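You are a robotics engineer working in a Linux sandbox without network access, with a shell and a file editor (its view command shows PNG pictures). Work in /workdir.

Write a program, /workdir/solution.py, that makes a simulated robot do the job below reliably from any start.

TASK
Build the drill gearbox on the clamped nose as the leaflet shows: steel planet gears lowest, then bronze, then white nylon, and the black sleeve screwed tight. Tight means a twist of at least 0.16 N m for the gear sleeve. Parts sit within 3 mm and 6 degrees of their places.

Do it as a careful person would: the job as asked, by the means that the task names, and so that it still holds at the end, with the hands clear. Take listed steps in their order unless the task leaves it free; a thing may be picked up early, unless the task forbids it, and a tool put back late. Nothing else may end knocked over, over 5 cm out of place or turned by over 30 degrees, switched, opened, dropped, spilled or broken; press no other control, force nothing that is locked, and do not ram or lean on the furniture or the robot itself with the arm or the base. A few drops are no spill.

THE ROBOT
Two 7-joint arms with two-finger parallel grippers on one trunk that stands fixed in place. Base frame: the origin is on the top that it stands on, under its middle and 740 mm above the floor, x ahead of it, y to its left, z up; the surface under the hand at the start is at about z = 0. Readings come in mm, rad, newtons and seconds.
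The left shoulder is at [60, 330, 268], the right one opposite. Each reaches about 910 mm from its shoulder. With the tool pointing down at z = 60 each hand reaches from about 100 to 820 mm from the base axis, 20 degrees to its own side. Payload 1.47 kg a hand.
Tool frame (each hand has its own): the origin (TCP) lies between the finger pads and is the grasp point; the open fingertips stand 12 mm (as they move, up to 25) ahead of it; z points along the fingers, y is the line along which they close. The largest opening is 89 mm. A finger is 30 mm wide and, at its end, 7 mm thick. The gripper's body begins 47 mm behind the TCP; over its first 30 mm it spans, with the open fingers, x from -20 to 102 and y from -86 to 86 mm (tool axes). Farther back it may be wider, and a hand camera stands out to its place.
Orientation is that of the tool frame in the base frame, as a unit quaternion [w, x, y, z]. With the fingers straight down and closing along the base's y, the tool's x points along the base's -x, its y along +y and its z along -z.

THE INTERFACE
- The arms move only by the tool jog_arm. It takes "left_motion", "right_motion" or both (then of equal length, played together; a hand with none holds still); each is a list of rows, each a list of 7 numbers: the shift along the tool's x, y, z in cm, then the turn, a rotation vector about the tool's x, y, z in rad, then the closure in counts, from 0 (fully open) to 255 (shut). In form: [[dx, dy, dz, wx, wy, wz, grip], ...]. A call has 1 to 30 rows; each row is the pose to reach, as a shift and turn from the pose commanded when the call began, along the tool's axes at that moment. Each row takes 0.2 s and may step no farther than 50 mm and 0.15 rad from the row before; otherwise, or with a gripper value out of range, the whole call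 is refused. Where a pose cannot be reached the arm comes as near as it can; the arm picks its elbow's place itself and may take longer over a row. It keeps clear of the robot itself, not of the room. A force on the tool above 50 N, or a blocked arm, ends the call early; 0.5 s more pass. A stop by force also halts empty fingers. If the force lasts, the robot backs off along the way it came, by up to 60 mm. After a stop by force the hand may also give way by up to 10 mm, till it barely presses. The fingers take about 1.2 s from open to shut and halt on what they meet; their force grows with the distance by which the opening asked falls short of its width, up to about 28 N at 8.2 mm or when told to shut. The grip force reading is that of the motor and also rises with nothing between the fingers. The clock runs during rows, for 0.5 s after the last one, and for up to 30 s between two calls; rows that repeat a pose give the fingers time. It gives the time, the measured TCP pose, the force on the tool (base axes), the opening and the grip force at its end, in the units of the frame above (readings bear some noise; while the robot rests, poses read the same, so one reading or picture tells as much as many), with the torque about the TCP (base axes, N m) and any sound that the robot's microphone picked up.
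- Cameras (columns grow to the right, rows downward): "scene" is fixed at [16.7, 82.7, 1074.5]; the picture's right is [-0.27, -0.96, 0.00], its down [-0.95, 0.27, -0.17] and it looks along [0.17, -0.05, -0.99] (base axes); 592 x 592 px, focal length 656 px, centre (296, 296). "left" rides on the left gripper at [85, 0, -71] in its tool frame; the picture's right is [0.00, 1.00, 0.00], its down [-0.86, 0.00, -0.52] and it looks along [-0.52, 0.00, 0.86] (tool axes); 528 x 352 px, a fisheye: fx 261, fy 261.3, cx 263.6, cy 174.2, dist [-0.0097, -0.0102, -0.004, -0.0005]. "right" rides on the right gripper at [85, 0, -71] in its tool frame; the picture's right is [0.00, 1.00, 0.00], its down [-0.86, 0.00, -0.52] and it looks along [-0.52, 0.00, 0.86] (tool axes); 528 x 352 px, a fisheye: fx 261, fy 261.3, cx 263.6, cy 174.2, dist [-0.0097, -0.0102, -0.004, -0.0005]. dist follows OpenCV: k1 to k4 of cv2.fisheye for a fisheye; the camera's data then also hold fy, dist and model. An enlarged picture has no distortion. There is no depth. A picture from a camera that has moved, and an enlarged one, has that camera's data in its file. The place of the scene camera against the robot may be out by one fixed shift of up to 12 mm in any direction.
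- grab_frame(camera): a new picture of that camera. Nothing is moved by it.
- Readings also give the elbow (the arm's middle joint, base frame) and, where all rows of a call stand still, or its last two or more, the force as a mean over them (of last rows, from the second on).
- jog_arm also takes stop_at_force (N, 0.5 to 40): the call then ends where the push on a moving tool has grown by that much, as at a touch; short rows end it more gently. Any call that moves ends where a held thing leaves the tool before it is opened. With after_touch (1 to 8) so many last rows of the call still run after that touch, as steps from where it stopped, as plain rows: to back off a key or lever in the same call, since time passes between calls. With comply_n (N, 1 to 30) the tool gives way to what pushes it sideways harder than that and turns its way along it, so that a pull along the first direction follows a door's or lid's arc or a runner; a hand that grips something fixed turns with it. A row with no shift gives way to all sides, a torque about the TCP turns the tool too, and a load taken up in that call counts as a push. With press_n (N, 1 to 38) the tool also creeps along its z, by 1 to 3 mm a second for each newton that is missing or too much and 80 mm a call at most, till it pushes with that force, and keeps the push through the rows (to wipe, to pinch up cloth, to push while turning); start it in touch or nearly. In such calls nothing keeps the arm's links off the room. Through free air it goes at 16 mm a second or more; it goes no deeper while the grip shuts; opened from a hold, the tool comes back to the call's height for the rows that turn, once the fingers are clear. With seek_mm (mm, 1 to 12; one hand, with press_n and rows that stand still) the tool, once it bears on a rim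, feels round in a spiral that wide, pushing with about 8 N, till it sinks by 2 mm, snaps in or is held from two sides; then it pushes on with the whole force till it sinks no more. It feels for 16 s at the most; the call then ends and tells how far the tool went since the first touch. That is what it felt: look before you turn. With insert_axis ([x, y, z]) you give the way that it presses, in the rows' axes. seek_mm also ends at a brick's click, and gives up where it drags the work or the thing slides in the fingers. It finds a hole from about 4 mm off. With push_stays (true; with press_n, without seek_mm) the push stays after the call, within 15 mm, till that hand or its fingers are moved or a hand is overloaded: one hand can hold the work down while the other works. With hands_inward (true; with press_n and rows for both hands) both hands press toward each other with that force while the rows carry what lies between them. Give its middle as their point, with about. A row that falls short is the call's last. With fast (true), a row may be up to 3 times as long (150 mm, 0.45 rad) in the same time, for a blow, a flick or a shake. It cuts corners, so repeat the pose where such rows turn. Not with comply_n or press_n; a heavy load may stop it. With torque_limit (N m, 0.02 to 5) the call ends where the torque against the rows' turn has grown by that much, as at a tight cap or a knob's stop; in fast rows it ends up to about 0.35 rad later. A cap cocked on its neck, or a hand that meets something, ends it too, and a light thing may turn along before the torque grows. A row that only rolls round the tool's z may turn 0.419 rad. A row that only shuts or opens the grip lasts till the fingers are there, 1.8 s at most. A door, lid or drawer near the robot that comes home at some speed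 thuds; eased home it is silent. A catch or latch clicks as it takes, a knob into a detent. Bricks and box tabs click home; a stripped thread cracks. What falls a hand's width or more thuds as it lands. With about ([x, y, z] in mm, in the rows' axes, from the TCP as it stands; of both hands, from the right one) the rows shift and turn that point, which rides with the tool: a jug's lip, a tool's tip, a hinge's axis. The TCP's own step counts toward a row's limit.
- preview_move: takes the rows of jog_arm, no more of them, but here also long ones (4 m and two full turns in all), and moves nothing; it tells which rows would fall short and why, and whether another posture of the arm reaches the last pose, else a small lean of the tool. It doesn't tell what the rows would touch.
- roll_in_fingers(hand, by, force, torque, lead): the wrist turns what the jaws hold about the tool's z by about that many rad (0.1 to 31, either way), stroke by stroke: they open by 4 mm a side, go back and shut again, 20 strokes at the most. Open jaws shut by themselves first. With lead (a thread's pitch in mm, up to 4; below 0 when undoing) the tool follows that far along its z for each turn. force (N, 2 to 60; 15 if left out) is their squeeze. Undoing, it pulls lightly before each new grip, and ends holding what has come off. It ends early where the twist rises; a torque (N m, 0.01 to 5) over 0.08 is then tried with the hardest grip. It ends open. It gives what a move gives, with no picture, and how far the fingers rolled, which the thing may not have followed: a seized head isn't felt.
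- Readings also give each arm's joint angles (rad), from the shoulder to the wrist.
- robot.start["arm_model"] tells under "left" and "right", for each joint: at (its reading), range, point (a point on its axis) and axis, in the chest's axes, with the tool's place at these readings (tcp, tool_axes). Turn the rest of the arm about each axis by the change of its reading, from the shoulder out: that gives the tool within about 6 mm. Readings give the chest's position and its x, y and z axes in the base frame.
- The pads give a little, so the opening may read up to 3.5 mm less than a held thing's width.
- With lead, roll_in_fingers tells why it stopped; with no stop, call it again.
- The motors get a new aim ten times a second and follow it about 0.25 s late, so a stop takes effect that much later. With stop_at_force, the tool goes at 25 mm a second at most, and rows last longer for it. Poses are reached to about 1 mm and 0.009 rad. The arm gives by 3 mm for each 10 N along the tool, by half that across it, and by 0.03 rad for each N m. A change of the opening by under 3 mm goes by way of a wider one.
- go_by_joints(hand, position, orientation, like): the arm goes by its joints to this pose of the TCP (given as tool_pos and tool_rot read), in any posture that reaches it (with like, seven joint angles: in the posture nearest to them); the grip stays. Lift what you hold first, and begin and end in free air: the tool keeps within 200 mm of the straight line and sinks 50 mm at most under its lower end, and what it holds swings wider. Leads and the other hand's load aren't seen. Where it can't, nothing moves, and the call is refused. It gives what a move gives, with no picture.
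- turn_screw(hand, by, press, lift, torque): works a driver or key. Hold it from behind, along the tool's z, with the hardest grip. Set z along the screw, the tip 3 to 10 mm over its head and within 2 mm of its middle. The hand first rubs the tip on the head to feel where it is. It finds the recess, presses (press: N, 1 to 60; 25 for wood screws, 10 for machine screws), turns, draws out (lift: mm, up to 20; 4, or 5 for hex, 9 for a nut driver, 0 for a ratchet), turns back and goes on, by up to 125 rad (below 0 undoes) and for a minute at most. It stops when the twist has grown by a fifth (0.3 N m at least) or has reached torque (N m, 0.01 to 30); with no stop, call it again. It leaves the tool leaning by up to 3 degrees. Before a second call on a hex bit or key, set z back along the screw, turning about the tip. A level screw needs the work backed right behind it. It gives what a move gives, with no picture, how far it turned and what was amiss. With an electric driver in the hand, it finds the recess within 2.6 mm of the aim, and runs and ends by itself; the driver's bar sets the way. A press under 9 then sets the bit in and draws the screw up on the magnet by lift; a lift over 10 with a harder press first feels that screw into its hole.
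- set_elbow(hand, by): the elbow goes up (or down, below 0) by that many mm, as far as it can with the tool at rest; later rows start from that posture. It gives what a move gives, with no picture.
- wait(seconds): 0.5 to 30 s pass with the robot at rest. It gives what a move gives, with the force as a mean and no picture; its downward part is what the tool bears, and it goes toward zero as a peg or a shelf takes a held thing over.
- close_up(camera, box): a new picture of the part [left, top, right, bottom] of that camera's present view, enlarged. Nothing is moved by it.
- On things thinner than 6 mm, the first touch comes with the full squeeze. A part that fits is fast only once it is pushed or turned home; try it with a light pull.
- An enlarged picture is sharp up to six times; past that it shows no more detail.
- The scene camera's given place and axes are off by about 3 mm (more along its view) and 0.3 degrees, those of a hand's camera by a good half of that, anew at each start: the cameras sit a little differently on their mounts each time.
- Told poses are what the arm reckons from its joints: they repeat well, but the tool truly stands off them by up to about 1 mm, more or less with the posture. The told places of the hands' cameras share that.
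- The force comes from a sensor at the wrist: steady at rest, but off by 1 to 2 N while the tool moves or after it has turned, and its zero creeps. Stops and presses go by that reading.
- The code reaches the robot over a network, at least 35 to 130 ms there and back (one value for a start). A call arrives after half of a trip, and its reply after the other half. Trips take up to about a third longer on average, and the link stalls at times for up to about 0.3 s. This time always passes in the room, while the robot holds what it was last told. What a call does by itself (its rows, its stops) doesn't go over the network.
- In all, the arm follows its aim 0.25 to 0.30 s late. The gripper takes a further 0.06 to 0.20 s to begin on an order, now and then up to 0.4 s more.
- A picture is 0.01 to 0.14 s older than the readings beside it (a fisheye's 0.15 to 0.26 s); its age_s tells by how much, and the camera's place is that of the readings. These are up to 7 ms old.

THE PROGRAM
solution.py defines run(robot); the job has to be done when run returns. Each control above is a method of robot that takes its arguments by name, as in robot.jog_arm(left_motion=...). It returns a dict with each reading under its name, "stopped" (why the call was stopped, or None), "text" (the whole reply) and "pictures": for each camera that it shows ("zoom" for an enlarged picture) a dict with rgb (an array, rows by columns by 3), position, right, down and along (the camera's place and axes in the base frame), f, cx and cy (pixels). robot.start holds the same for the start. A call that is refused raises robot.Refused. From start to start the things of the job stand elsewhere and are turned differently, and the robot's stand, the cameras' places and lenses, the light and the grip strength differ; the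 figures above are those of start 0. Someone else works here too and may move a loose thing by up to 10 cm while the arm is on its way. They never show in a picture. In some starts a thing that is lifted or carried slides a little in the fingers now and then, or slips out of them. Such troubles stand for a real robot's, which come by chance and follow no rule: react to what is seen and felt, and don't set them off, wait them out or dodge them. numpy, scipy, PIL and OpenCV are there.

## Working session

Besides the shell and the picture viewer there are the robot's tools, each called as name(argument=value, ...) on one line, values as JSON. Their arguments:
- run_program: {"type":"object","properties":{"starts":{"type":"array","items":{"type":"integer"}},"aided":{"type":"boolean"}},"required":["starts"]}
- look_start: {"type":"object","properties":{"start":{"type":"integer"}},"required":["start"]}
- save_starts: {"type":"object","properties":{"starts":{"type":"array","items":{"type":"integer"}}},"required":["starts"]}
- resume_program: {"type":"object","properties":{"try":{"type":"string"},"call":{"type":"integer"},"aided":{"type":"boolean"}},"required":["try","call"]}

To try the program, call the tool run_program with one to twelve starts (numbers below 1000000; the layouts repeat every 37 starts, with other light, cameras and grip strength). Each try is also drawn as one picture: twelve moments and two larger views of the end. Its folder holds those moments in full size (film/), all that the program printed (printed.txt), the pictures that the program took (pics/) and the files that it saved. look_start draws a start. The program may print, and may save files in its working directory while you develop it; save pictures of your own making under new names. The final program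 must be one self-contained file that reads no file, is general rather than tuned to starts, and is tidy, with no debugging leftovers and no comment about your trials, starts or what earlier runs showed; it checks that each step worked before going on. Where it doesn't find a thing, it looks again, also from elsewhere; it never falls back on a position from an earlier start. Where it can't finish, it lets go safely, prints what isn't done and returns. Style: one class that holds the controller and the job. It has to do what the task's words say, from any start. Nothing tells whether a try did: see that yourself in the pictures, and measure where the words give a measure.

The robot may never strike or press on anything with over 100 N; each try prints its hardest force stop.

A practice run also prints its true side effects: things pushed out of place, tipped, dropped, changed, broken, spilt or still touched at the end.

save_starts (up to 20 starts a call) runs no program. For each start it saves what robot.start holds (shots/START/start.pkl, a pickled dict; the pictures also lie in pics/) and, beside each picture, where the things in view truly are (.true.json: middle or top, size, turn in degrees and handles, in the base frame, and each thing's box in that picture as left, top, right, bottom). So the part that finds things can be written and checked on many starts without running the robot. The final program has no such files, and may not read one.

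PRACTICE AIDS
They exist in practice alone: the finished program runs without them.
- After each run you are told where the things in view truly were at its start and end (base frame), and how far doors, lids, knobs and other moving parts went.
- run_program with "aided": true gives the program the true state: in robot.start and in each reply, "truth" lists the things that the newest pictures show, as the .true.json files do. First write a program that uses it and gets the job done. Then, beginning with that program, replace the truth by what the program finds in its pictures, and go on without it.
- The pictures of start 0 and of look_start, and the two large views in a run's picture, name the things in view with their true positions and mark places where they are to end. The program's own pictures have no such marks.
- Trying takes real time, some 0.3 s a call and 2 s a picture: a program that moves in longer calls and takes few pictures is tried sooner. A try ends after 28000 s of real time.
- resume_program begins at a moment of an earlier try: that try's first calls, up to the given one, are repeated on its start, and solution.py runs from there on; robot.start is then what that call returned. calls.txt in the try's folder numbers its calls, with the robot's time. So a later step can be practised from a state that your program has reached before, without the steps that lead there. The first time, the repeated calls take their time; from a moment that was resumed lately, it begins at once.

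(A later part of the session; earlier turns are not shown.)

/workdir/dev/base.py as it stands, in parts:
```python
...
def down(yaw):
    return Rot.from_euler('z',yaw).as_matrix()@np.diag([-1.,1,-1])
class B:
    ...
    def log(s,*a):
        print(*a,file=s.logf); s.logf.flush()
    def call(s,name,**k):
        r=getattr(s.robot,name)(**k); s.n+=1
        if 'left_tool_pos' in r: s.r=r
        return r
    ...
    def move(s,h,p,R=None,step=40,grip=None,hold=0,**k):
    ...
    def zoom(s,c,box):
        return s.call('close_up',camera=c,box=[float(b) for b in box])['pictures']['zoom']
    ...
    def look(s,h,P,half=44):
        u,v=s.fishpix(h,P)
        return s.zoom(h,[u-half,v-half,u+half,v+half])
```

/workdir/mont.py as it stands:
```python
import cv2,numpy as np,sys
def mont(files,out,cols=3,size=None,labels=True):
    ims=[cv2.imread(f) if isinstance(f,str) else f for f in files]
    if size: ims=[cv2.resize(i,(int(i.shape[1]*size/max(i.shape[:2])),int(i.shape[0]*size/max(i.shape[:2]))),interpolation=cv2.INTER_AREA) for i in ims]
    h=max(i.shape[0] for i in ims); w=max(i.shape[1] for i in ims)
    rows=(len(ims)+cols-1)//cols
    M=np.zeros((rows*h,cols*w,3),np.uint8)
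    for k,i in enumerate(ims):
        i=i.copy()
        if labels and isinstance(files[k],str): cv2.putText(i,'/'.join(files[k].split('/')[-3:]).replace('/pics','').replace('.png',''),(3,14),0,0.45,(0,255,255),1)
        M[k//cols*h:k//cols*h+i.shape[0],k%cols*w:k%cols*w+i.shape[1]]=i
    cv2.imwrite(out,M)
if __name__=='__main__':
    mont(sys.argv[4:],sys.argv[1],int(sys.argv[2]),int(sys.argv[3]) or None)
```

View /tmp/a.png

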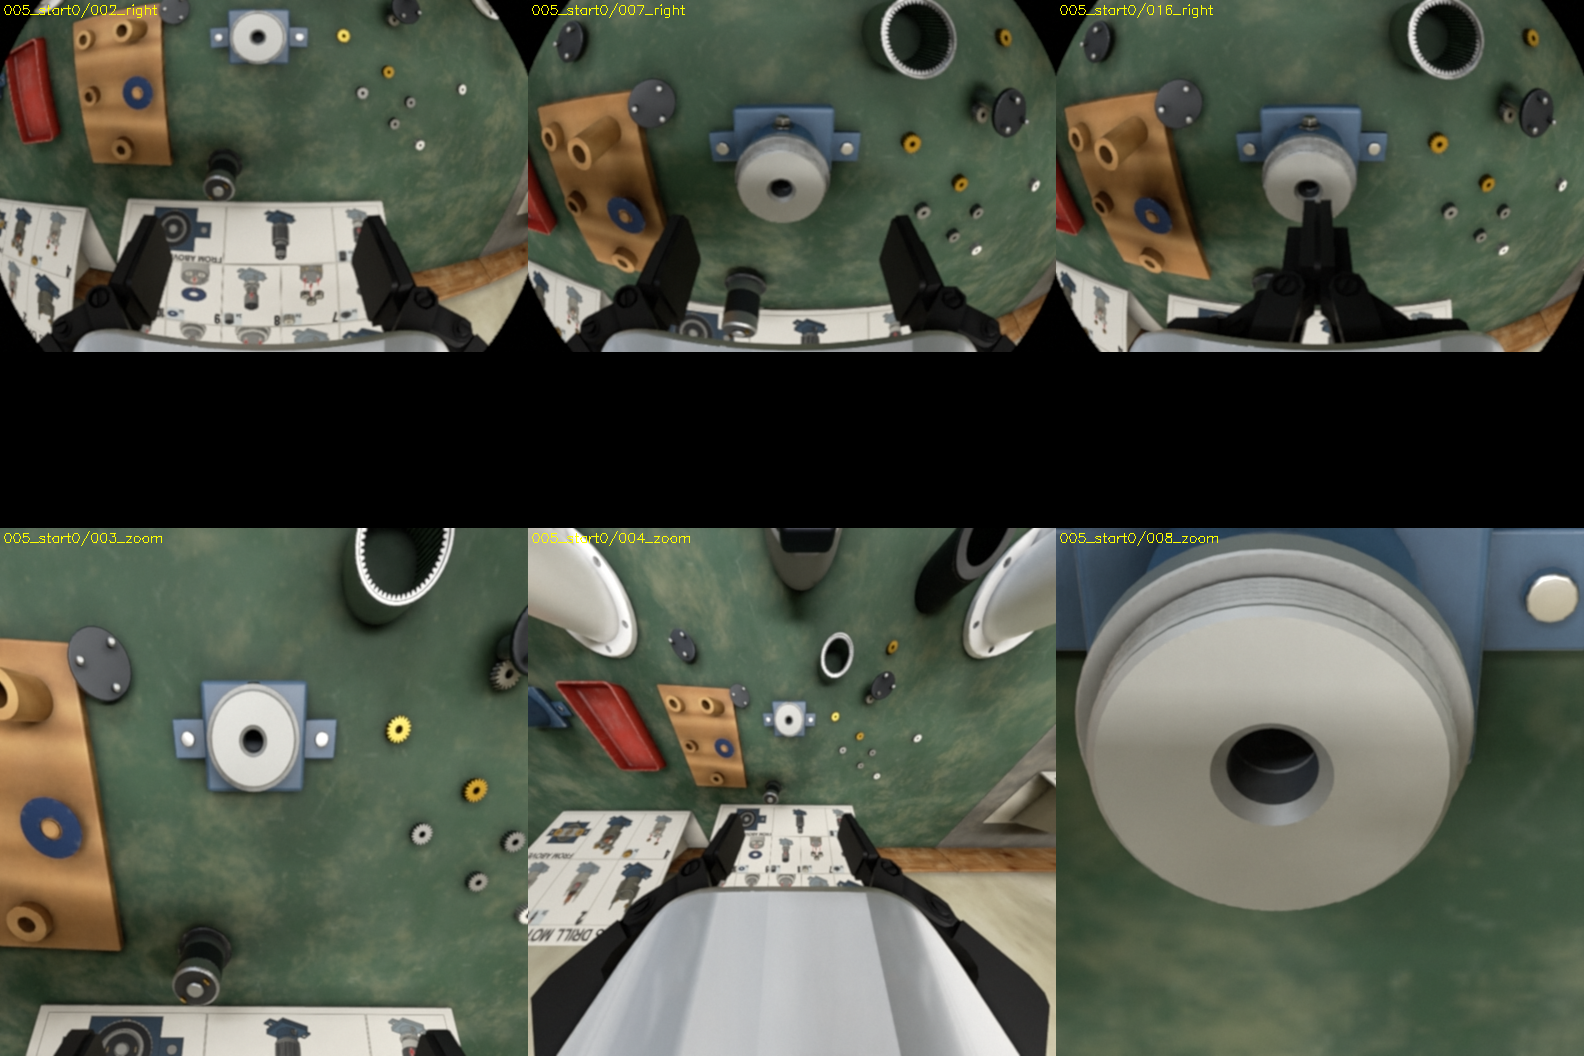

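View /workdir/runs/005_start0/film.png

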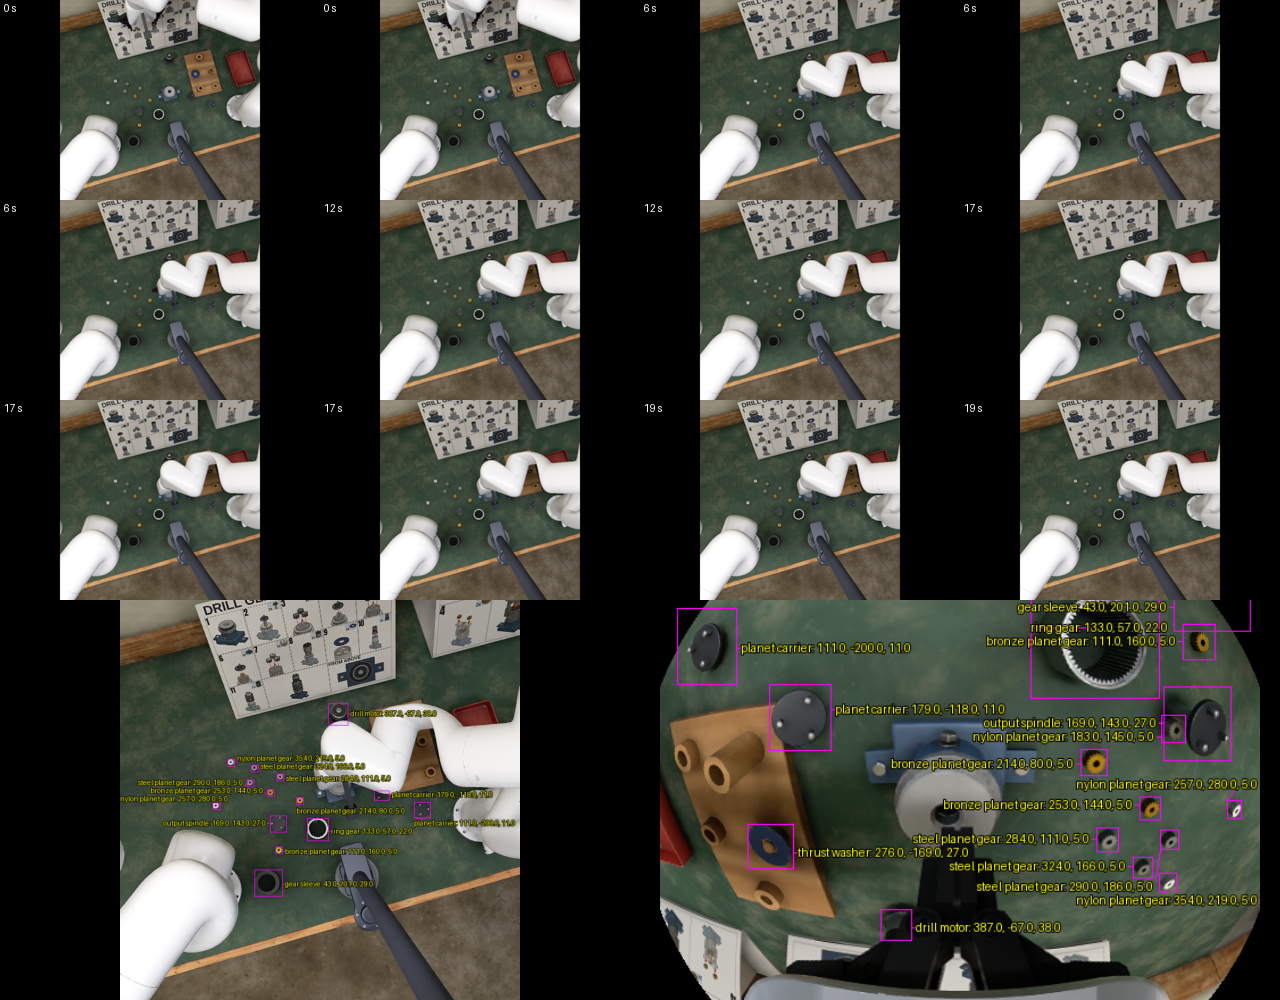

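```bash
cd /workdir; cat > dev/e2.py <<'E'
def run(robot):
    b=B(robot)
    h='right'
    b.move(h,[222,-15,130],down(0))
    def rep(t):
        b.log(t,b.r[h+'_tool_pos'],b.r[h+'_tool_rot'],b.r[h+'_joint angles'],b.r['clock'])
    def jog(d,hold=0,n=1,**k):
        rows=[[-d[0]/10*i/n,d[1]/10*i/n,-d[2]/10*i/n,0,0,0,0] for i in range(1,n+1)]
        rows+=rows[-1:]*hold
        b.call('jog_arm',right_motion=rows,**k); rep(f'jog {d} h{hold} n{n}')
    def wait(t=0.5):
        b.call('wait',seconds=t); rep('   wait')
    wait(); wait(); wait(2)
    jog([0,0,0]); wait()
    for i in range(6): jog([0.2,0,0]); wait()
    for i in range(6): jog([-0.2,0,0])
    wait()
    for i in range(4): jog([0,0.3,0],hold=4)
    for i in range(4): jog([0,-0.3,0],hold=4)
    jog([5,0,0]); wait(); wait()
    jog([-5,0,0],n=5); wait(); wait()
    for i in range(5): jog([0,0,-2],n=2)
    wait()
    for i in range(5): jog([0,0,2],n=2)
    wait()
    jog([0,0,-10],n=5,stop_at_force=3);wait()
E
cat dev/base.py dev/e2.py > solution.py
```

```text
(no output)
```

run_program(starts=[0])

```text
start 0: the program ran to its end; ended at 60 s after 53 calls; force stops 0; side effects: none; picture: runs/006_start0/film.png
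truly, at the start (base frame, mm): output spindle middle [169.0, 143.0, 27.0], turned -38.0 degrees; steel planet gear middle [290.0, 186.0, 5.0], turned 80.0 degrees; steel planet gear middle [284.0, 111.0, 5.0], turned 76.0 degrees; steel planet gear middle [324.0, 166.0, 5.0], turned -68.0 degrees; planet carrier middle [179.0, -118.0, 11.0], turned 151.0 degrees; bronze planet gear middle [253.0, 144.0, 5.0], turned 51.0 degrees; bronze planet gear middle [214.0, 80.0, 5.0], turned 100.0 degrees; bronze planet gear middle [111.0, 160.0, 5.0], turned -148.0 degrees; planet carrier middle [111.0, -200.0, 11.0], turned 17.0 degrees; nylon planet gear middle [354.0, 219.0, 5.0], turned -40.0 degrees; nylon planet gear middle [257.0, 280.0, 5.0], turned 151.0 degrees; nylon planet gear middle [183.0, 145.0, 5.0], turned -143.0 degrees; ring gear middle [133.0, 57.0, 22.0], turned 5.0 degrees; thrust washer middle [276.0, -169.0, 27.0], turned 87.0 degrees; drill motor middle [387.0, -67.0, 38.0], turned -49.0 degrees; gear sleeve middle [43.0, 201.0, 29.0], turned 110.0 degrees
truly, at the end (base frame, mm): output spindle middle [169.0, 143.0, 27.0], turned -38.0 degrees; steel planet gear middle [290.0, 186.0, 5.0], turned 80.0 degrees; steel planet gear middle [284.0, 111.0, 5.0], turned 76.0 degrees; steel planet gear middle [324.0, 166.0, 5.0], turned -68.0 degrees; planet carrier middle [179.0, -118.0, 11.0], turned 151.0 degrees; bronze planet gear middle [253.0, 144.0, 5.0], turned 51.0 degrees; bronze planet gear middle [214.0, 80.0, 5.0], turned 100.0 degrees; bronze planet gear middle [111.0, 160.0, 5.0], turned -148.0 degrees; planet carrier middle [111.0, -200.0, 11.0], turned 17.0 degrees; nylon planet gear middle [354.0, 219.0, 5.0], turned -40.0 degrees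; nylon planet gear middle [257.0, 280.0, 5.0], turned 151.0 degrees; nylon planet gear middle [183.0, 145.0, 5.0], turned -143.0 degrees; ring gear middle [133.0, 57.0, 22.0], turned 5.0 degrees; thrust washer middle [276.0, -169.0, 27.0], turned 87.0 degrees; drill motor middle [387.0, -67.0, 38.0], turned -49.0 degrees; gear sleeve middle [43.0, 201.0, 29.0], turned 110.0 degrees
```

```bash
cd /workdir; d=$(ls -d runs/* | tail -1); cat $d/log.txt
```

```text
1 move right [222 -15 130] -> [221.8, -15.1, 129.9] [0.001, 0.0, 1.0, 0.0] F [-0.2, 0.3, -0.1] w 88.8 None 2.3
   wait [222.1, -14.9, 130.1] [0.0, 0.0, 1.0, 0.0] [0.74, -0.253, 0.358, 2.595, 0.124, 0.787, -2.142] 3.4
   wait [222.1, -14.9, 130.1] [0.0, 0.0, 1.0, 0.0] [0.74, -0.253, 0.358, 2.595, 0.124, 0.787, -2.142] 4.5
   wait [222.1, -14.9, 130.1] [0.0, 0.0, 1.0, 0.0] [0.74, -0.253, 0.358, 2.595, 0.124, 0.787, -2.142] 7.0
jog [0, 0, 0] h0 n1 [222.1, -14.9, 130.1] [0.0, 0.0, 1.0, 0.0] [0.74, -0.253, 0.358, 2.595, 0.124, 0.787, -2.142] 7.8
   wait [222.1, -14.9, 130.1] [0.0, 0.0, 1.0, 0.0] [0.74, -0.253, 0.358, 2.595, 0.124, 0.787, -2.142] 8.9
jog [0.2, 0, 0] h0 n1 [222.1, -14.9, 130.1] [0.0, 0.0, 1.0, 0.0] [0.74, -0.253, 0.358, 2.595, 0.124, 0.787, -2.142] 9.7
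   wait [222.1, -14.9, 130.1] [0.0, 0.0, 1.0, 0.0] [0.74, -0.253, 0.358, 2.595, 0.124, 0.787, -2.142] 10.8
jog [0.2, 0, 0] h0 n1 [222.1, -14.9, 130.1] [0.0, 0.0, 1.0, 0.0] [0.74, -0.253, 0.358, 2.595, 0.124, 0.787, -2.142] 11.5
   wait [222.1, -14.9, 130.1] [0.0, 0.0, 1.0, 0.0] [0.74, -0.253, 0.358, 2.595, 0.124, 0.787, -2.142] 12.6
jog [0.2, 0, 0] h0 n1 [223.0, -15.3, 129.8] [0.0, 0.0, 1.0, 0.0] [0.738, -0.253, 0.356, 2.595, 0.124, 0.787, -2.145] 13.4
   wait [222.9, -15.3, 129.9] [0.0, 0.0, 1.0, 0.0] [0.738, -0.253, 0.356, 2.595, 0.124, 0.787, -2.143] 14.5
jog [0.2, 0, 0] h0 n1 [222.9, -15.3, 129.9] [0.0, 0.0, 1.0, 0.0] [0.738, -0.253, 0.356, 2.595, 0.124, 0.787, -2.143] 15.3
   wait [222.9, -15.3, 129.8] [0.0, 0.0, 1.0, 0.0] [0.738, -0.253, 0.356, 2.595, 0.124, 0.787, -2.143] 16.3
jog [0.2, 0, 0] h0 n1 [222.9, -15.3, 129.9] [0.0, 0.0, 1.0, 0.0] [0.738, -0.253, 0.356, 2.595, 0.124, 0.787, -2.143] 17.1
   wait [222.9, -15.3, 129.9] [0.0, 0.0, 1.0, 0.0] [0.738, -0.253, 0.356, 2.595, 0.124, 0.787, -2.143] 18.2
jog [0.2, 0, 0] h0 n1 [222.9, -15.3, 129.9] [0.0, 0.0, 1.0, 0.0] [0.738, -0.253, 0.356, 2.595, 0.124, 0.787, -2.143] 19.0
   wait [222.9, -15.3, 129.9] [0.0, 0.0, 1.0, 0.0] [0.738, -0.253, 0.356, 2.595, 0.124, 0.787, -2.143] 20.1
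jog [-0.2, 0, 0] h0 n1 [222.9, -15.3, 129.9] [0.0, 0.0, 1.0, 0.0] [0.738, -0.253, 0.356, 2.595, 0.124, 0.787, -2.143] 20.8
jog [-0.2, 0, 0] h0 n1 [222.9, -15.3, 129.8] [0.0, 0.0, 1.0, 0.0] [0.738, -0.253, 0.356, 2.595, 0.124, 0.787, -2.143] 21.6
jog [-0.2, 0, 0] h0 n1 [222.9, -15.3, 129.9] [0.0, 0.0, 1.0, 0.0] [0.738, -0.253, 0.356, 2.595, 0.124, 0.787, -2.143] 22.4
jog [-0.2, 0, 0] h0 n1 [222.9, -15.3, 129.9] [0.0, 0.0, 1.0, 0.0] [0.738, -0.253, 0.356, 2.595, 0.124, 0.787, -2.143] 23.2
jog [-0.2, 0, 0] h0 n1 [222.1, -15.1, 129.9] [0.0, 0.0, 1.0, 0.0] [0.74, -0.253, 0.358, 2.595, 0.124, 0.787, -2.142] 24.0
jog [-0.2, 0, 0] h0 n1 [222.2, -15.1, 129.9] [0.0, 0.0, 1.0, 0.0] [0.74, -0.253, 0.358, 2.595, 0.124, 0.787, -2.142] 24.8
   wait [222.2, -15.1, 129.9] [0.0, 0.0, 1.0, 0.0] [0.74, -0.253, 0.358, 2.595, 0.124, 0.787, -2.142] 25.8
jog [0, 0.3, 0] h4 n1 [222.2, -15.1, 129.9] [0.0, 0.0, 1.0, 0.0] [0.74, -0.253, 0.358, 2.595, 0.124, 0.787, -2.142] 27.4
jog [0, 0.3, 0] h4 n1 [222.2, -15.1, 129.9] [0.0, 0.0, 1.0, 0.0] [0.74, -0.253, 0.358, 2.595, 0.124, 0.787, -2.142] 29.0
jog [0, 0.3, 0] h4 n1 [222.1, -14.0, 129.8] [0.0, 0.0, 1.0, 0.0] [0.74, -0.25, 0.358, 2.594, 0.122, 0.787, -2.14] 30.6
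jog [0, 0.3, 0] h4 n1 [222.2, -14.0, 129.9] [0.0, 0.0, 1.0, 0.0] [0.74, -0.25, 0.358, 2.594, 0.122, 0.787, -2.14] 32.2
jog [0, -0.3, 0] h4 n1 [222.2, -14.0, 129.8] [0.0, 0.0, 1.0, 0.0] [0.74, -0.25, 0.358, 2.594, 0.122, 0.787, -2.14] 33.8
jog [0, -0.3, 0] h4 n1 [222.2, -14.0, 129.8] [0.0, 0.0, 1.0, 0.0] [0.74, -0.25, 0.358, 2.594, 0.122, 0.787, -2.14] 35.3
jog [0, -0.3, 0] h4 n1 [222.1, -14.9, 129.8] [0.0, 0.0, 1.0, 0.0] [0.74, -0.253, 0.358, 2.595, 0.124, 0.787, -2.142] 36.9
jog [0, -0.3, 0] h4 n1 [222.1, -14.9, 129.8] [0.0, 0.0, 1.0, 0.0] [0.74, -0.253, 0.358, 2.595, 0.124, 0.787, -2.142] 38.5
jog [5, 0, 0] h0 n1 [227.2, -15.2, 130.0] [0.0, 0.0, 1.0, 0.0] [0.733, -0.244, 0.351, 2.59, 0.119, 0.785, -2.15] 39.3
   wait [227.1, -15.2, 130.0] [0.0, 0.0, 1.0, 0.0] [0.733, -0.244, 0.351, 2.59, 0.119, 0.785, -2.15] 40.4
   wait [227.1, -15.2, 130.0] [0.0, 0.0, 1.0, 0.0] [0.733, -0.244, 0.351, 2.59, 0.119, 0.785, -2.15] 41.4
jog [-5, 0, 0] h0 n5 [222.3, -14.6, 130.4] [0.0, 0.0, 1.0, 0.0] [0.74, -0.253, 0.358, 2.594, 0.124, 0.789, -2.142] 43.0
   wait [222.4, -14.6, 130.3] [0.0, 0.0, 1.0, 0.0] [0.74, -0.253, 0.356, 2.594, 0.124, 0.789, -2.142] 44.1
   wait [222.4, -14.6, 130.3] [0.0, 0.0, 1.0, 0.0] [0.74, -0.253, 0.356, 2.594, 0.124, 0.789, -2.142] 45.2
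jog [0, 0, -2] h0 n2 [222.3, -15.5, 128.2] [0.0, 0.0, 1.0, 0.0] [0.74, -0.25, 0.358, 2.599, 0.124, 0.782, -2.142] 46.2
jog [0, 0, -2] h0 n2 [222.0, -15.3, 125.9] [0.0, 0.0, 1.0, 0.0] [0.74, -0.244, 0.358, 2.602, 0.122, 0.773, -2.142] 47.1
jog [0, 0, -2] h0 n2 [222.2, -15.5, 123.8] [0.0, 0.0, 1.0, 0.0] [0.74, -0.241, 0.36, 2.606, 0.12, 0.766, -2.14] 48.1
jog [0, 0, -2] h0 n2 [222.3, -15.2, 121.5] [0.0, 0.0, 1.0, 0.0] [0.738, -0.232, 0.36, 2.606, 0.119, 0.757, -2.138] 49.1
jog [0, 0, -2] h0 n2 [222.3, -15.3, 120.4] [0.0, 0.0, 1.0, 0.0] [0.738, -0.23, 0.36, 2.608, 0.119, 0.754, -2.138] 50.1
   wait [222.3, -15.3, 120.5] [0.0, 0.0, 1.0, 0.0] [0.738, -0.23, 0.36, 2.608, 0.119, 0.754, -2.138] 51.2
jog [0, 0, 2] h0 n2 [222.3, -15.1, 121.8] [0.0, 0.0, 1.0, 0.0] [0.738, -0.234, 0.36, 2.608, 0.119, 0.757, -2.138] 52.2
jog [0, 0, 2] h0 n2 [222.5, -15.2, 123.9] [0.0, 0.0, 1.0, 0.0] [0.74, -0.239, 0.358, 2.604, 0.12, 0.764, -2.14] 53.1
jog [0, 0, 2] h0 n2 [222.6, -15.0, 125.8] [0.0, 0.0, 1.0, 0.0] [0.74, -0.243, 0.358, 2.602, 0.12, 0.771, -2.14] 54.1
jog [0, 0, 2] h0 n2 [222.5, -15.0, 127.8] [0.0, 0.0, 1.0, 0.0] [0.74, -0.248, 0.356, 2.599, 0.122, 0.778, -2.142] 55.1
jog [0, 0, 2] h0 n2 [222.5, -15.4, 130.0] [0.0, 0.0, 1.0, 0.0] [0.742, -0.253, 0.356, 2.597, 0.124, 0.787, -2.143] 56.1
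   wait [222.5, -15.4, 129.9] [0.0, 0.0, 1.0, 0.0] [0.742, -0.253, 0.356, 2.597, 0.124, 0.787, -2.143] 57.2
jog [0, 0, -10] h0 n5 [222.2, -14.9, 119.6] [0.0, 0.0, 1.0, 0.0] [0.74, -0.227, 0.361, 2.609, 0.117, 0.75, -2.136] 58.8
   wait [222.2, -14.9, 119.9] [0.0, 0.0, 1.0, 0.0] [0.74, -0.229, 0.36, 2.609, 0.117, 0.75, -2.136] 59.8
```

```bash
cd /workdir
cat > dev/e3.py <<'E'
def run(robot):
    b=B(robot)
    h='right'
    N=np.array([223,-20,60.])
    b.move(h,[222,-15,200],down(0))
    def lookat(P,yaw,back=0,up=55,half=50):
        R=down(yaw); p=np.array(P,float)+[0,0,up]-R[:,0]*back
        b.move(h,p,R); b.call('wait',seconds=0.5)
        return b.look(h,P,half)
    for yaw in (0,np.pi/2,np.pi*0.95):
        lookat(N,yaw,0,60,65)
        lookat(N,yaw,60,90,50)
        lookat(N-[0,0,25],yaw,-40,85,70)
    b.move(h,[222,-15,200],down(np.pi/2))
    for P,up,half in (([111,-200,11],70,50),([276,-169,27],70,50),([290,186,5],60,44),([169,143,35],80,60),([133,57,30],80,70)):
        b.move(h,[*P[:2],200],down(np.pi/2))
        lookat(P,np.pi/2,0,up,half)
        lookat(P,np.pi/2,60,up,half)
        b.move(h,[*P[:2],200],down(np.pi/2))
E
cat dev/base.py dev/e3.py > solution.py
```

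```text
(no output)
```

run_program(starts=[0])

```text
start 0: the program ran to its end; ended at 61 s after 69 calls; force stops 0; side effects: none; picture: runs/007_start0/film.png
truly, at the start (base frame, mm): output spindle middle [169.0, 143.0, 27.0], turned -38.0 degrees; steel planet gear middle [290.0, 186.0, 5.0], turned 80.0 degrees; steel planet gear middle [284.0, 111.0, 5.0], turned 76.0 degrees; steel planet gear middle [324.0, 166.0, 5.0], turned -68.0 degrees; planet carrier middle [179.0, -118.0, 11.0], turned 151.0 degrees; bronze planet gear middle [253.0, 144.0, 5.0], turned 51.0 degrees; bronze planet gear middle [214.0, 80.0, 5.0], turned 100.0 degrees; bronze planet gear middle [111.0, 160.0, 5.0], turned -148.0 degrees; planet carrier middle [111.0, -200.0, 11.0], turned 17.0 degrees; nylon planet gear middle [354.0, 219.0, 5.0], turned -40.0 degrees; nylon planet gear middle [257.0, 280.0, 5.0], turned 151.0 degrees; nylon planet gear middle [183.0, 145.0, 5.0], turned -143.0 degrees; ring gear middle [133.0, 57.0, 22.0], turned 5.0 degrees; thrust washer middle [276.0, -169.0, 27.0], turned 87.0 degrees; drill motor middle [387.0, -67.0, 38.0], turned -49.0 degrees; gear sleeve middle [43.0, 201.0, 29.0], turned 110.0 degrees
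truly, at the end (base frame, mm): output spindle middle [169.0, 143.0, 27.0], turned -38.0 degrees; steel planet gear middle [290.0, 186.0, 5.0], turned 80.0 degrees; steel planet gear middle [284.0, 111.0, 5.0], turned 76.0 degrees; steel planet gear middle [324.0, 166.0, 5.0], turned -68.0 degrees; planet carrier middle [179.0, -118.0, 11.0], turned 151.0 degrees; bronze planet gear middle [253.0, 144.0, 5.0], turned 51.0 degrees; bronze planet gear middle [214.0, 80.0, 5.0], turned 100.0 degrees; bronze planet gear middle [111.0, 160.0, 5.0], turned -148.0 degrees; planet carrier middle [111.0, -200.0, 11.0], turned 17.0 degrees; nylon planet gear middle [354.0, 219.0, 5.0], turned -40.0 degrees; nylon planet gear middle [257.0, 280.0, 5.0], turned 151.0 degrees; nylon planet gear middle [183.0, 145.0, 5.0], turned -143.0 degrees; ring gear middle [133.0, 57.0, 22.0], turned 5.0 degrees; thrust washer middle [276.0, -169.0, 27.0], turned 87.0 degrees; drill motor middle [387.0, -67.0, 38.0], turned -49.0 degrees; gear sleeve middle [43.0, 201.0, 29.0], turned 110.0 degrees
```

```bash
cd /workdir; d=$(ls -d runs/* | tail -1); cat $d/log.txt | cut -c1-150; python3 mont.py /tmp/a.png 4 440 $d/pics/*zoom.png
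```

```text
1 move right [222 -15 200] -> [221.8, -15.0, 200.2] [0.001, 0.0, 1.0, 0.0] F [0.1, -0.3, -0.7] w 88.8 None 2.1
2 move right [223. -20. 120.] -> [222.8, -20.1, 119.7] [-0.001, 0.0, 1.0, -0.001] F [0.0, -0.4, -0.6] w 88.8 None 3.3
5 move right [283. -20. 150.] -> [283.7, -20.5, 149.2] [-0.001, 0.0, 1.0, 0.0] F [0.1, -0.1, -0.2] w 88.8 None 5.4
8 move right [183. -20. 120.] -> [182.4, -20.1, 120.5] [0.002, 0.0, 1.0, 0.0] F [-0.2, 0.0, -0.5] w 88.8 None 7.8
11 move right [223. -20. 120.] -> [222.9, -20.0, 119.7] [0.0, -0.707, 0.707, 0.001] F [-0.5, 0.0, 0.1] w 88.8 None 12.1
14 move right [223.  40. 150.] -> [222.9, 40.8, 149.6] [0.002, 0.707, -0.707, 0.0] F [0.0, 0.9, -0.3] w 88.8 None 14.2
17 move right [223. -60. 120.] -> [223.1, -60.3, 121.1] [-0.001, 0.707, -0.707, -0.002] F [0.0, 0.1, -0.8] w 88.8 None 16.6
20 move right [223. -20. 120.] -> [223.1, -47.3, 119.8] [0.001, 0.846, -0.533, 0.0] F [-0.2, -0.1, -0.2] w 88.8 None 19.2
23 move right [163.7 -10.6 150. ] -> [220.4, -47.0, 121.5] [0.002, 0.848, -0.53, 0.003] F [0.2, 0.2, -0.7] w 88.8 None 21.1
26 move right [262.5 -26.3 120. ] -> [219.6, -46.6, 121.3] [0.002, 0.85, -0.526, 0.003] F [0.1, 0.4, -0.4] w 88.8 None 23.1
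29 move right [222 -15 200] -> [222.1, -14.9, 201.0] [0.0, -0.706, 0.708, -0.003] F [-0.1, 0.1, -0.2] w 88.8 None 25.8
30 move right [ 111 -200  200] -> [127.0, -174.3, 199.2] [-0.001, 0.709, -0.705, -0.001] F [0.1, 0.0, -0.9] w 88.8 None 27.6
31 move right [ 111. -200.   81.] -> [126.5, -174.2, 198.2] [0.001, 0.709, -0.705, -0.001] F [0.2, 0.2, -0.7] w 88.8 None 28.4
34 move right [ 111. -140.   81.] -> [111.1, -140.4, 81.4] [-0.002, -0.705, 0.709, 0.001] F [0.2, 0.2, -0.2] w 88.8 None 30.9
37 move right [ 111 -200  200] -> [110.6, -173.8, 147.9] [0.003, -0.705, 0.709, -0.002] F [-0.1, 0.3, -0.6] w 88.8 None 33.2
38 move right [ 276 -169  200] -> [276.9, -168.2, 199.7] [0.002, 0.709, -0.705, -0.004] F [-0.1, 0.0, -0.6] w 88.8 None 34.8
39 move right [ 276. -169.   97.] -> [275.6, -166.4, 102.8] [0.003, 0.713, -0.702, 0.006] F [-0.1, -0.1, -0.6] w 88.8 stopped in row 3 (right hand): t
42 move right [ 276. -109.   97.] -> [276.4, -109.6, 97.0] [-0.002, -0.707, 0.708, 0.001] F [-0.2, 0.0, -0.6] w 88.8 None 38.4
45 move right [ 276 -169  200] -> [275.9, -169.0, 199.9] [0.002, -0.707, 0.707, -0.001] F [0.3, -0.4, -0.8] w 88.8 None 40.7
46 move right [290 186 200] -> [288.4, 130.0, 199.6] [-0.003, -0.707, 0.707, -0.001] F [0.2, 0.4, -0.2] w 88.8 None 43.2
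47 move right [290. 186.  65.] -> [287.4, 130.6, 197.7] [0.003, 0.708, -0.707, 0.0] F [-0.2, -0.1, -0.6] w 88.8 None 44.0
50 move right [290. 246.  65.] -> [288.9, 131.1, 197.6] [0.001, -0.707, 0.707, 0.001] F [0.1, 0.2, -0.5] w 88.8 None 45.9
53 move right [290 186 200] -> [290.6, 131.7, 197.5] [0.001, -0.704, 0.71, 0.001] F [0.1, 0.2, -0.6] w 88.8 None 47.9
54 move right [169 143 200] -> [277.2, 133.0, 198.9] [0.005, -0.705, 0.71, 0.004] F [-0.2, 0.1, -0.4] w 88.8 None 48.6
55 move right [169. 143. 115.] -> [273.2, 133.6, 194.8] [0.005, -0.704, 0.71, 0.004] F [0.4, 0.1, -0.6] w 88.8 None 49.4
58 move right [169. 203. 115.] -> [272.2, 133.6, 193.7] [0.005, -0.705, 0.71, 0.004] F [0.4, 0.2, -0.2] w 88.8 None 51.4
61 move right [169 143 200] -> [266.2, 134.3, 194.7] [0.009, -0.701, 0.713, 0.006] F [0.1, 0.2, -0.4] w 88.8 None 53.3
62 move right [133  57 200] -> [133.3, 56.8, 200.6] [-0.001, 0.707, -0.707, 0.001] F [0.1, 0.3, -0.2] w 88.8 None 54.8
63 move right [133.  57. 110.] -> [132.0, 56.4, 109.8] [0.001, 0.707, -0.707, 0.001] F [-0.1, 0.2, -0.3] w 88.8 None 56.0
66 move right [133. 117. 110.] -> [132.8, 88.4, 109.7] [-0.001, -0.707, 0.708, -0.001] F [0.0, 0.3, -0.4] w 88.8 None 58.2
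69 move right [133  57 200] -> [133.9, 56.9, 200.2] [0.001, -0.707, 0.707, 0.002] F [0.0, -0.4, -1.1] w 88.8 None 60.5
```

View /tmp/a.png

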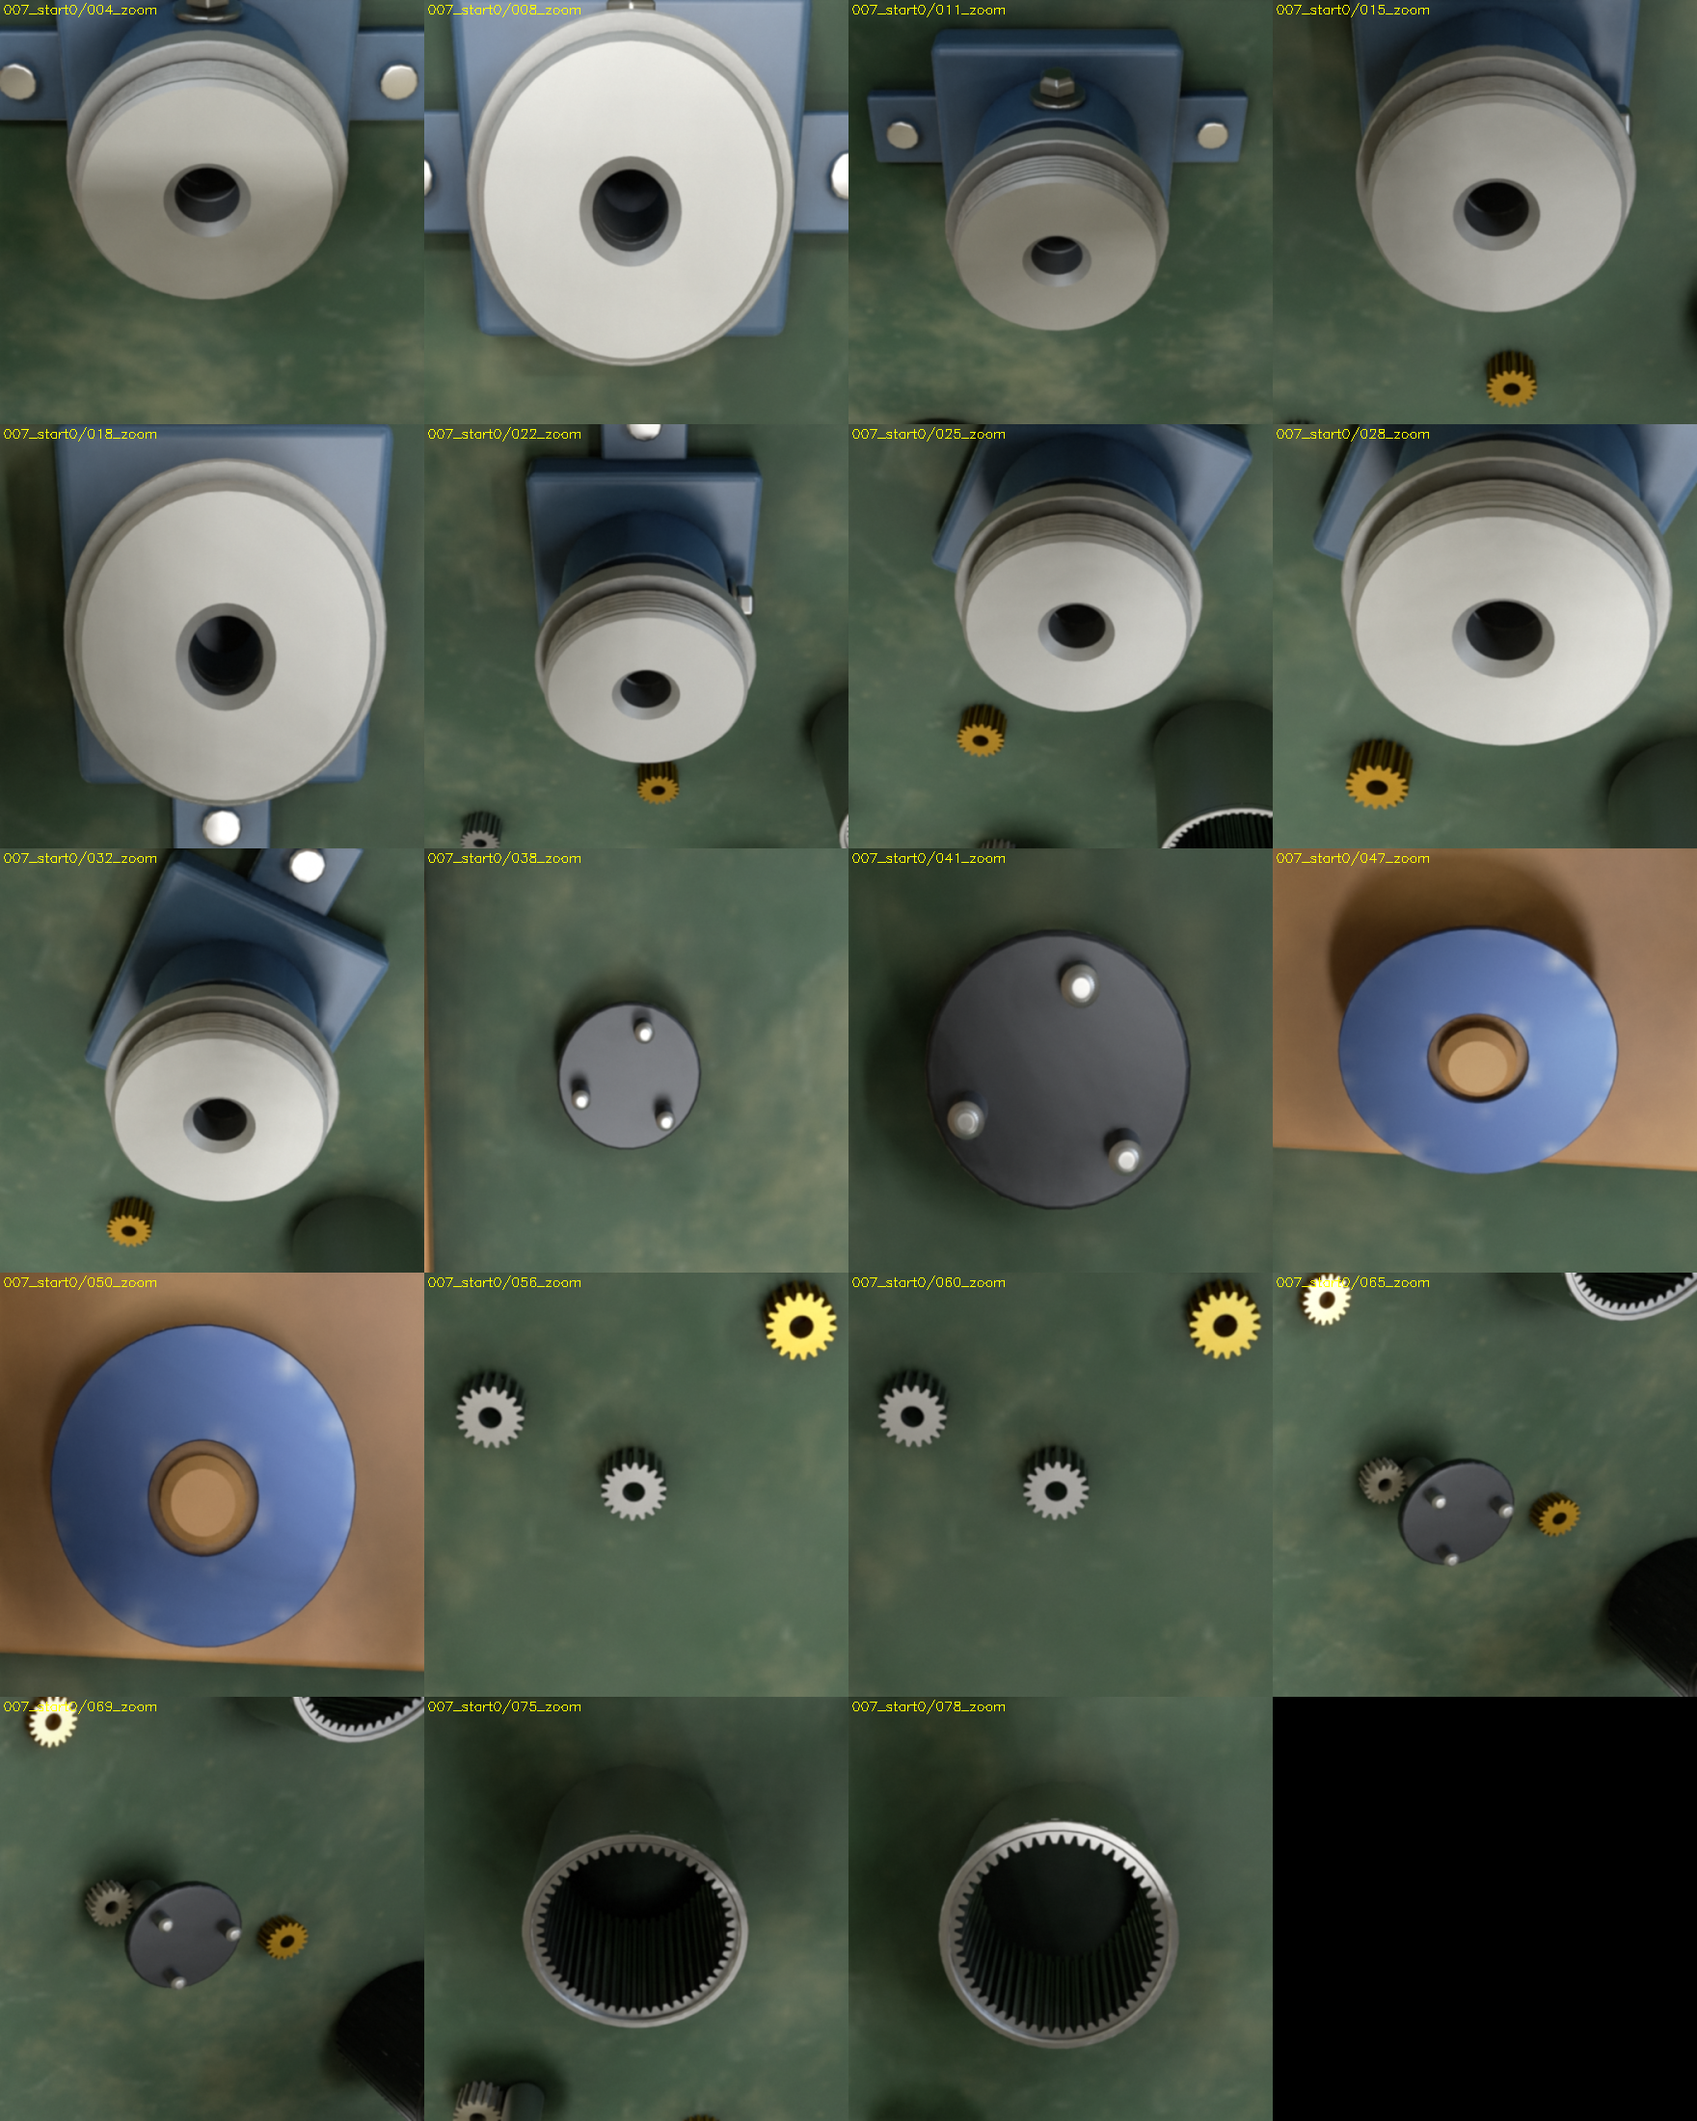

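```bash
cd /workdir
cat > dev/meas.py <<'E'
import numpy as np,cv2,json,glob
from scipy.optimize import least_squares
from scipy.spatial.transform import Rotation as Rot
class V:
    def __init__(s,f):
        j=json.load(open(f.replace('.png','.json'))); s.bgr=cv2.imread(f); s.name=f
        s.C=np.array(j['position']); s.R=np.array([j['right'],j['down'],j['along']]); s.f=j['f']; s.c=np.array([j['cx'],j['cy']])-0.5
        s.img=cv2.GaussianBlur(s.bgr.astype(np.float32),(0,0),1.0); s.d=np.zeros(3)
    def proj(s,P,d=None):
        q=(P-s.C)@s.R.T-(s.d if d is None else d)
        return q[...,:2]/q[...,2:]*s.f+s.c
    def search(s,uv,n,reach):
        t=np.arange(-reach-1,reach+1.01,0.5)
        m=(uv[:,None]+n[:,None]*t[None,:,None]).astype(np.float32)
        I=cv2.remap(s.img,m[...,0],m[...,1],cv2.INTER_LINEAR,borderMode=cv2.BORDER_REPLICATE)
        g=np.linalg.norm(I[:,2:]-I[:,:-2],axis=2); t=t[1:-1]
        k=np.argmax(g[:,1:-1],1)+1; i=np.arange(len(k))
        a,b,c=g[i,k-1],g[i,k],g[i,k+1]
        off=t[k]+0.5*np.clip(0.5*(a-c)/np.minimum(a-2*b+c,-1e-6),-1,1)
        ok=(b>3)&(uv.min(1)>reach)&(uv[:,0]<s.img.shape[1]-reach)&(uv[:,1]<s.img.shape[0]-reach)
        return uv+n*off[:,None],ok
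def circ(x,y,z,r,n=72):
    a=np.arange(n)*2*np.pi/n
    return np.c_[x+r*np.cos(a),y+r*np.sin(a),np.full(n,z)]
def normals(uv):
    t=np.roll(uv,-1,0)-np.roll(uv,1,0); t/=np.linalg.norm(t,axis=1,keepdims=True)
    return np.c_[t[:,1],-t[:,0]]
def fit(views,model,x0,reaches=(20,12,6,3,2),prior=None):
    """model(x)->(list of circles, cam offset or None)"""
    x=np.array(x0,float)
    for reach in reaches:
        cs,d=model(x); obs=[]
        for v in views:
            for k,c in enumerate(cs):
                uv=v.proj(circ(*c),d); n=normals(uv); q,ok=v.search(uv,n,reach); obs.append((v,k,q,n,ok))
        def res(x):
            cs,d=model(x)
            r=[(((v.proj(circ(*cs[k]),d)-q)*n).sum(1))[ok] for v,k,q,n,ok in obs]
            return np.concatenate(r+([prior(x)] if prior else []))
        o=least_squares(res,x,loss='cauchy',f_scale=max(0.5,reach/5)); x=o.x
    return x,np.median(abs(o.fun))
def draw(v,cs,d=None,s=2):
    im=cv2.resize(v.bgr,None,fx=s,fy=s,interpolation=cv2.INTER_CUBIC)
    for c in cs:
        for p in (v.proj(circ(*c,90),d)+0.5)*s: cv2.circle(im,(int(p[0]),int(p[1])),1,(0,0,255),-1)
    return im
E
cat > /tmp/m1.py <<'E'
import sys; sys.path[:0]=['/workdir','/workdir/dev']
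from meas import *; from mont import mont
np.set_printoptions(precision=2,suppress=True)
vs=[V(f) for f in sorted(glob.glob('runs/007_start0/pics/*zoom.png'))]
nv=vs[:9]
# rough triangulation from hand clicks (chamfer centres)
pix={0:(210,203),1:(209,214),2:(211,266),3:(227,218),4:(229,235),5:(225,274)}
def r(P): return np.concatenate([nv[k].proj(P)-np.array(p)*528/431.25 for k,p in pix.items()])
o=least_squares(r,[223,-20,60]); print(o.x,o.fun)
P=o.x
m=lambda x:([(x[0],x[1],x[2],x[3])],x[4:7])
x,e=fit(nv,m,[*P,8.3,0,0,0],prior=lambda x:x[4:7]*0.1); print(x,e)
d=x[4:7]
for v in nv:
    y,e=fit([v],lambda y:([(y[0],y[1],y[2],x[3])],d),x[:3],(6,3,2)); 
    y2,e=fit([v],lambda y:([(y[0],y[1],x[2],y[2])],d),[x[0],x[1],x[3]],(6,3,2)); print(y,y2,e)
for z0,r0 in ((x[2]-2,6.2),(x[2],24),(x[2]-12,28)):
    y,e=fit(nv,lambda y:([(x[0],x[1],y[0],y[1])],d),[z0,r0],(12,6,3,2)); print(y,e)
cs=[x[:4]]
mont([draw(v,cs+[(x[0],x[1],*y)],d,1) for v in nv[:6]],'/tmp/a.png',3)
E
python3 /tmp/m1.py
```

```text
[219.6  -19.12  61.1 ] [ 0.73  2.01  0.7   6.63  2.18  0.29  4.06 -2.62  3.56  0.14  2.63 -2.02]
[219.36 -18.52  44.66   6.2    0.66  -7.52  13.04] 0.34992290346156824
[219.7  -18.54  44.23] [219.43 -18.53   6.18] 0.08433215790658272
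[219.31 -18.5   44.95] [219.35 -18.5    6.21] 0.057083580405061965
[219.63 -18.78  44.06] [219.07 -18.78   6.17] 0.08186613129333915
[219.5  -18.14  44.07] [219.51 -18.53   6.17] 0.0696718991021815
[219.33 -18.57  44.97] [219.33 -18.52   6.22] 0.08180634148445365
[219.39 -17.92  44.01] [219.41 -18.54   6.17] 0.07411651790033569
[219.35 -18.4   44.22] [219.48 -18.75   6.18] 0.09796228088087208
[219.12 -18.35  44.44] [219.18 -18.52   6.19] 0.08917079919859786
[219.25 -18.05  44.2 ] [219.38 -18.41   6.18] 0.06779496569684151
[44.66  6.2 ] 0.35202658655400065
[46.76 23.59] 0.40359940112933224
[36.24 27.94] 0.5279565054812527
```

```bash
cd /workdir; cat > /tmp/m1.py <<'E'
import sys; sys.path[:0]=['/workdir','/workdir/dev']
from meas import *; from mont import mont
np.set_printoptions(precision=2,suppress=True)
vs=[V(f) for f in sorted(glob.glob('runs/007_start0/pics/*zoom.png'))]
nv=vs[:9]
m=lambda x:([(x[0],x[1],x[2],x[3])],np.array([x[4],x[5]*0.857,x[5]*0.516]))
x,e=fit(nv,m,[219.4,-18.5,59.6,6.2,0,0]); print(x,e)
d=m(x)[1]
cs=[x[:4]]
for z0,r0 in ((x[2]+2.2,8.3),(x[2]+2.2,23.7),(x[2]-7,28)):
    y,e=fit(nv,lambda y:([(x[0],x[1],y[0],y[1])],d),[z0,r0],(6,3,2)); print(y,e); cs.append((x[0],x[1],*y))
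ims=[draw(v,cs,d,1) for v in nv[:3]]
# washer
w=vs[11:13]
y,e=fit(w,lambda y:([(y[0],y[1],y[2],y[3]),(y[0],y[1],y[2],y[4])],d),[276,-169,28,22,8],(20,12,6,3,2)); print('washer',y,e)
ims.append(draw(w[0],[y[:4],(*y[:3],y[4])],d,1))
w=vs[9:11]
y,e=fit(w,lambda y:([(y[0],y[1],y[2],y[3])],d),[111,-200,13,19],(20,12,6,3,2)); print('carrier',y,e)
a=np.radians(17+np.array([0,120,240]))
ims.append(draw(w[1],[y[:4]]+[(y[0]+14*np.cos(t),y[1]+14*np.sin(t),21,2) for t in a],d,1))
w=vs[17:19]
y,e=fit(w,lambda y:([(y[0],y[1],y[2],y[3])],d),[133,57,43,24.3],(12,6,3,2)); print('ring',y,e)
ims.append(draw(w[1],[y[:4]],d,1))
mont(ims,'/tmp/a.png',3)
E
python3 /tmp/m1.py
```

```text
[219.39 -18.51  59.71   6.2    0.68   0.32] 0.3738547004095021
[61.81  8.24] 0.37883194260531533
[61.83 23.59] 0.4270810311882554
[51.31 27.94] 0.5680610178295603
washer [ 275.72 -167.87   27.46   21.56    7.95] 0.2680281471116598
carrier [ 110.31 -198.48   12.19   18.23] 0.3076184290797308
ring [132.15  58.73  42.16  24.51] 0.32753888896432465
```

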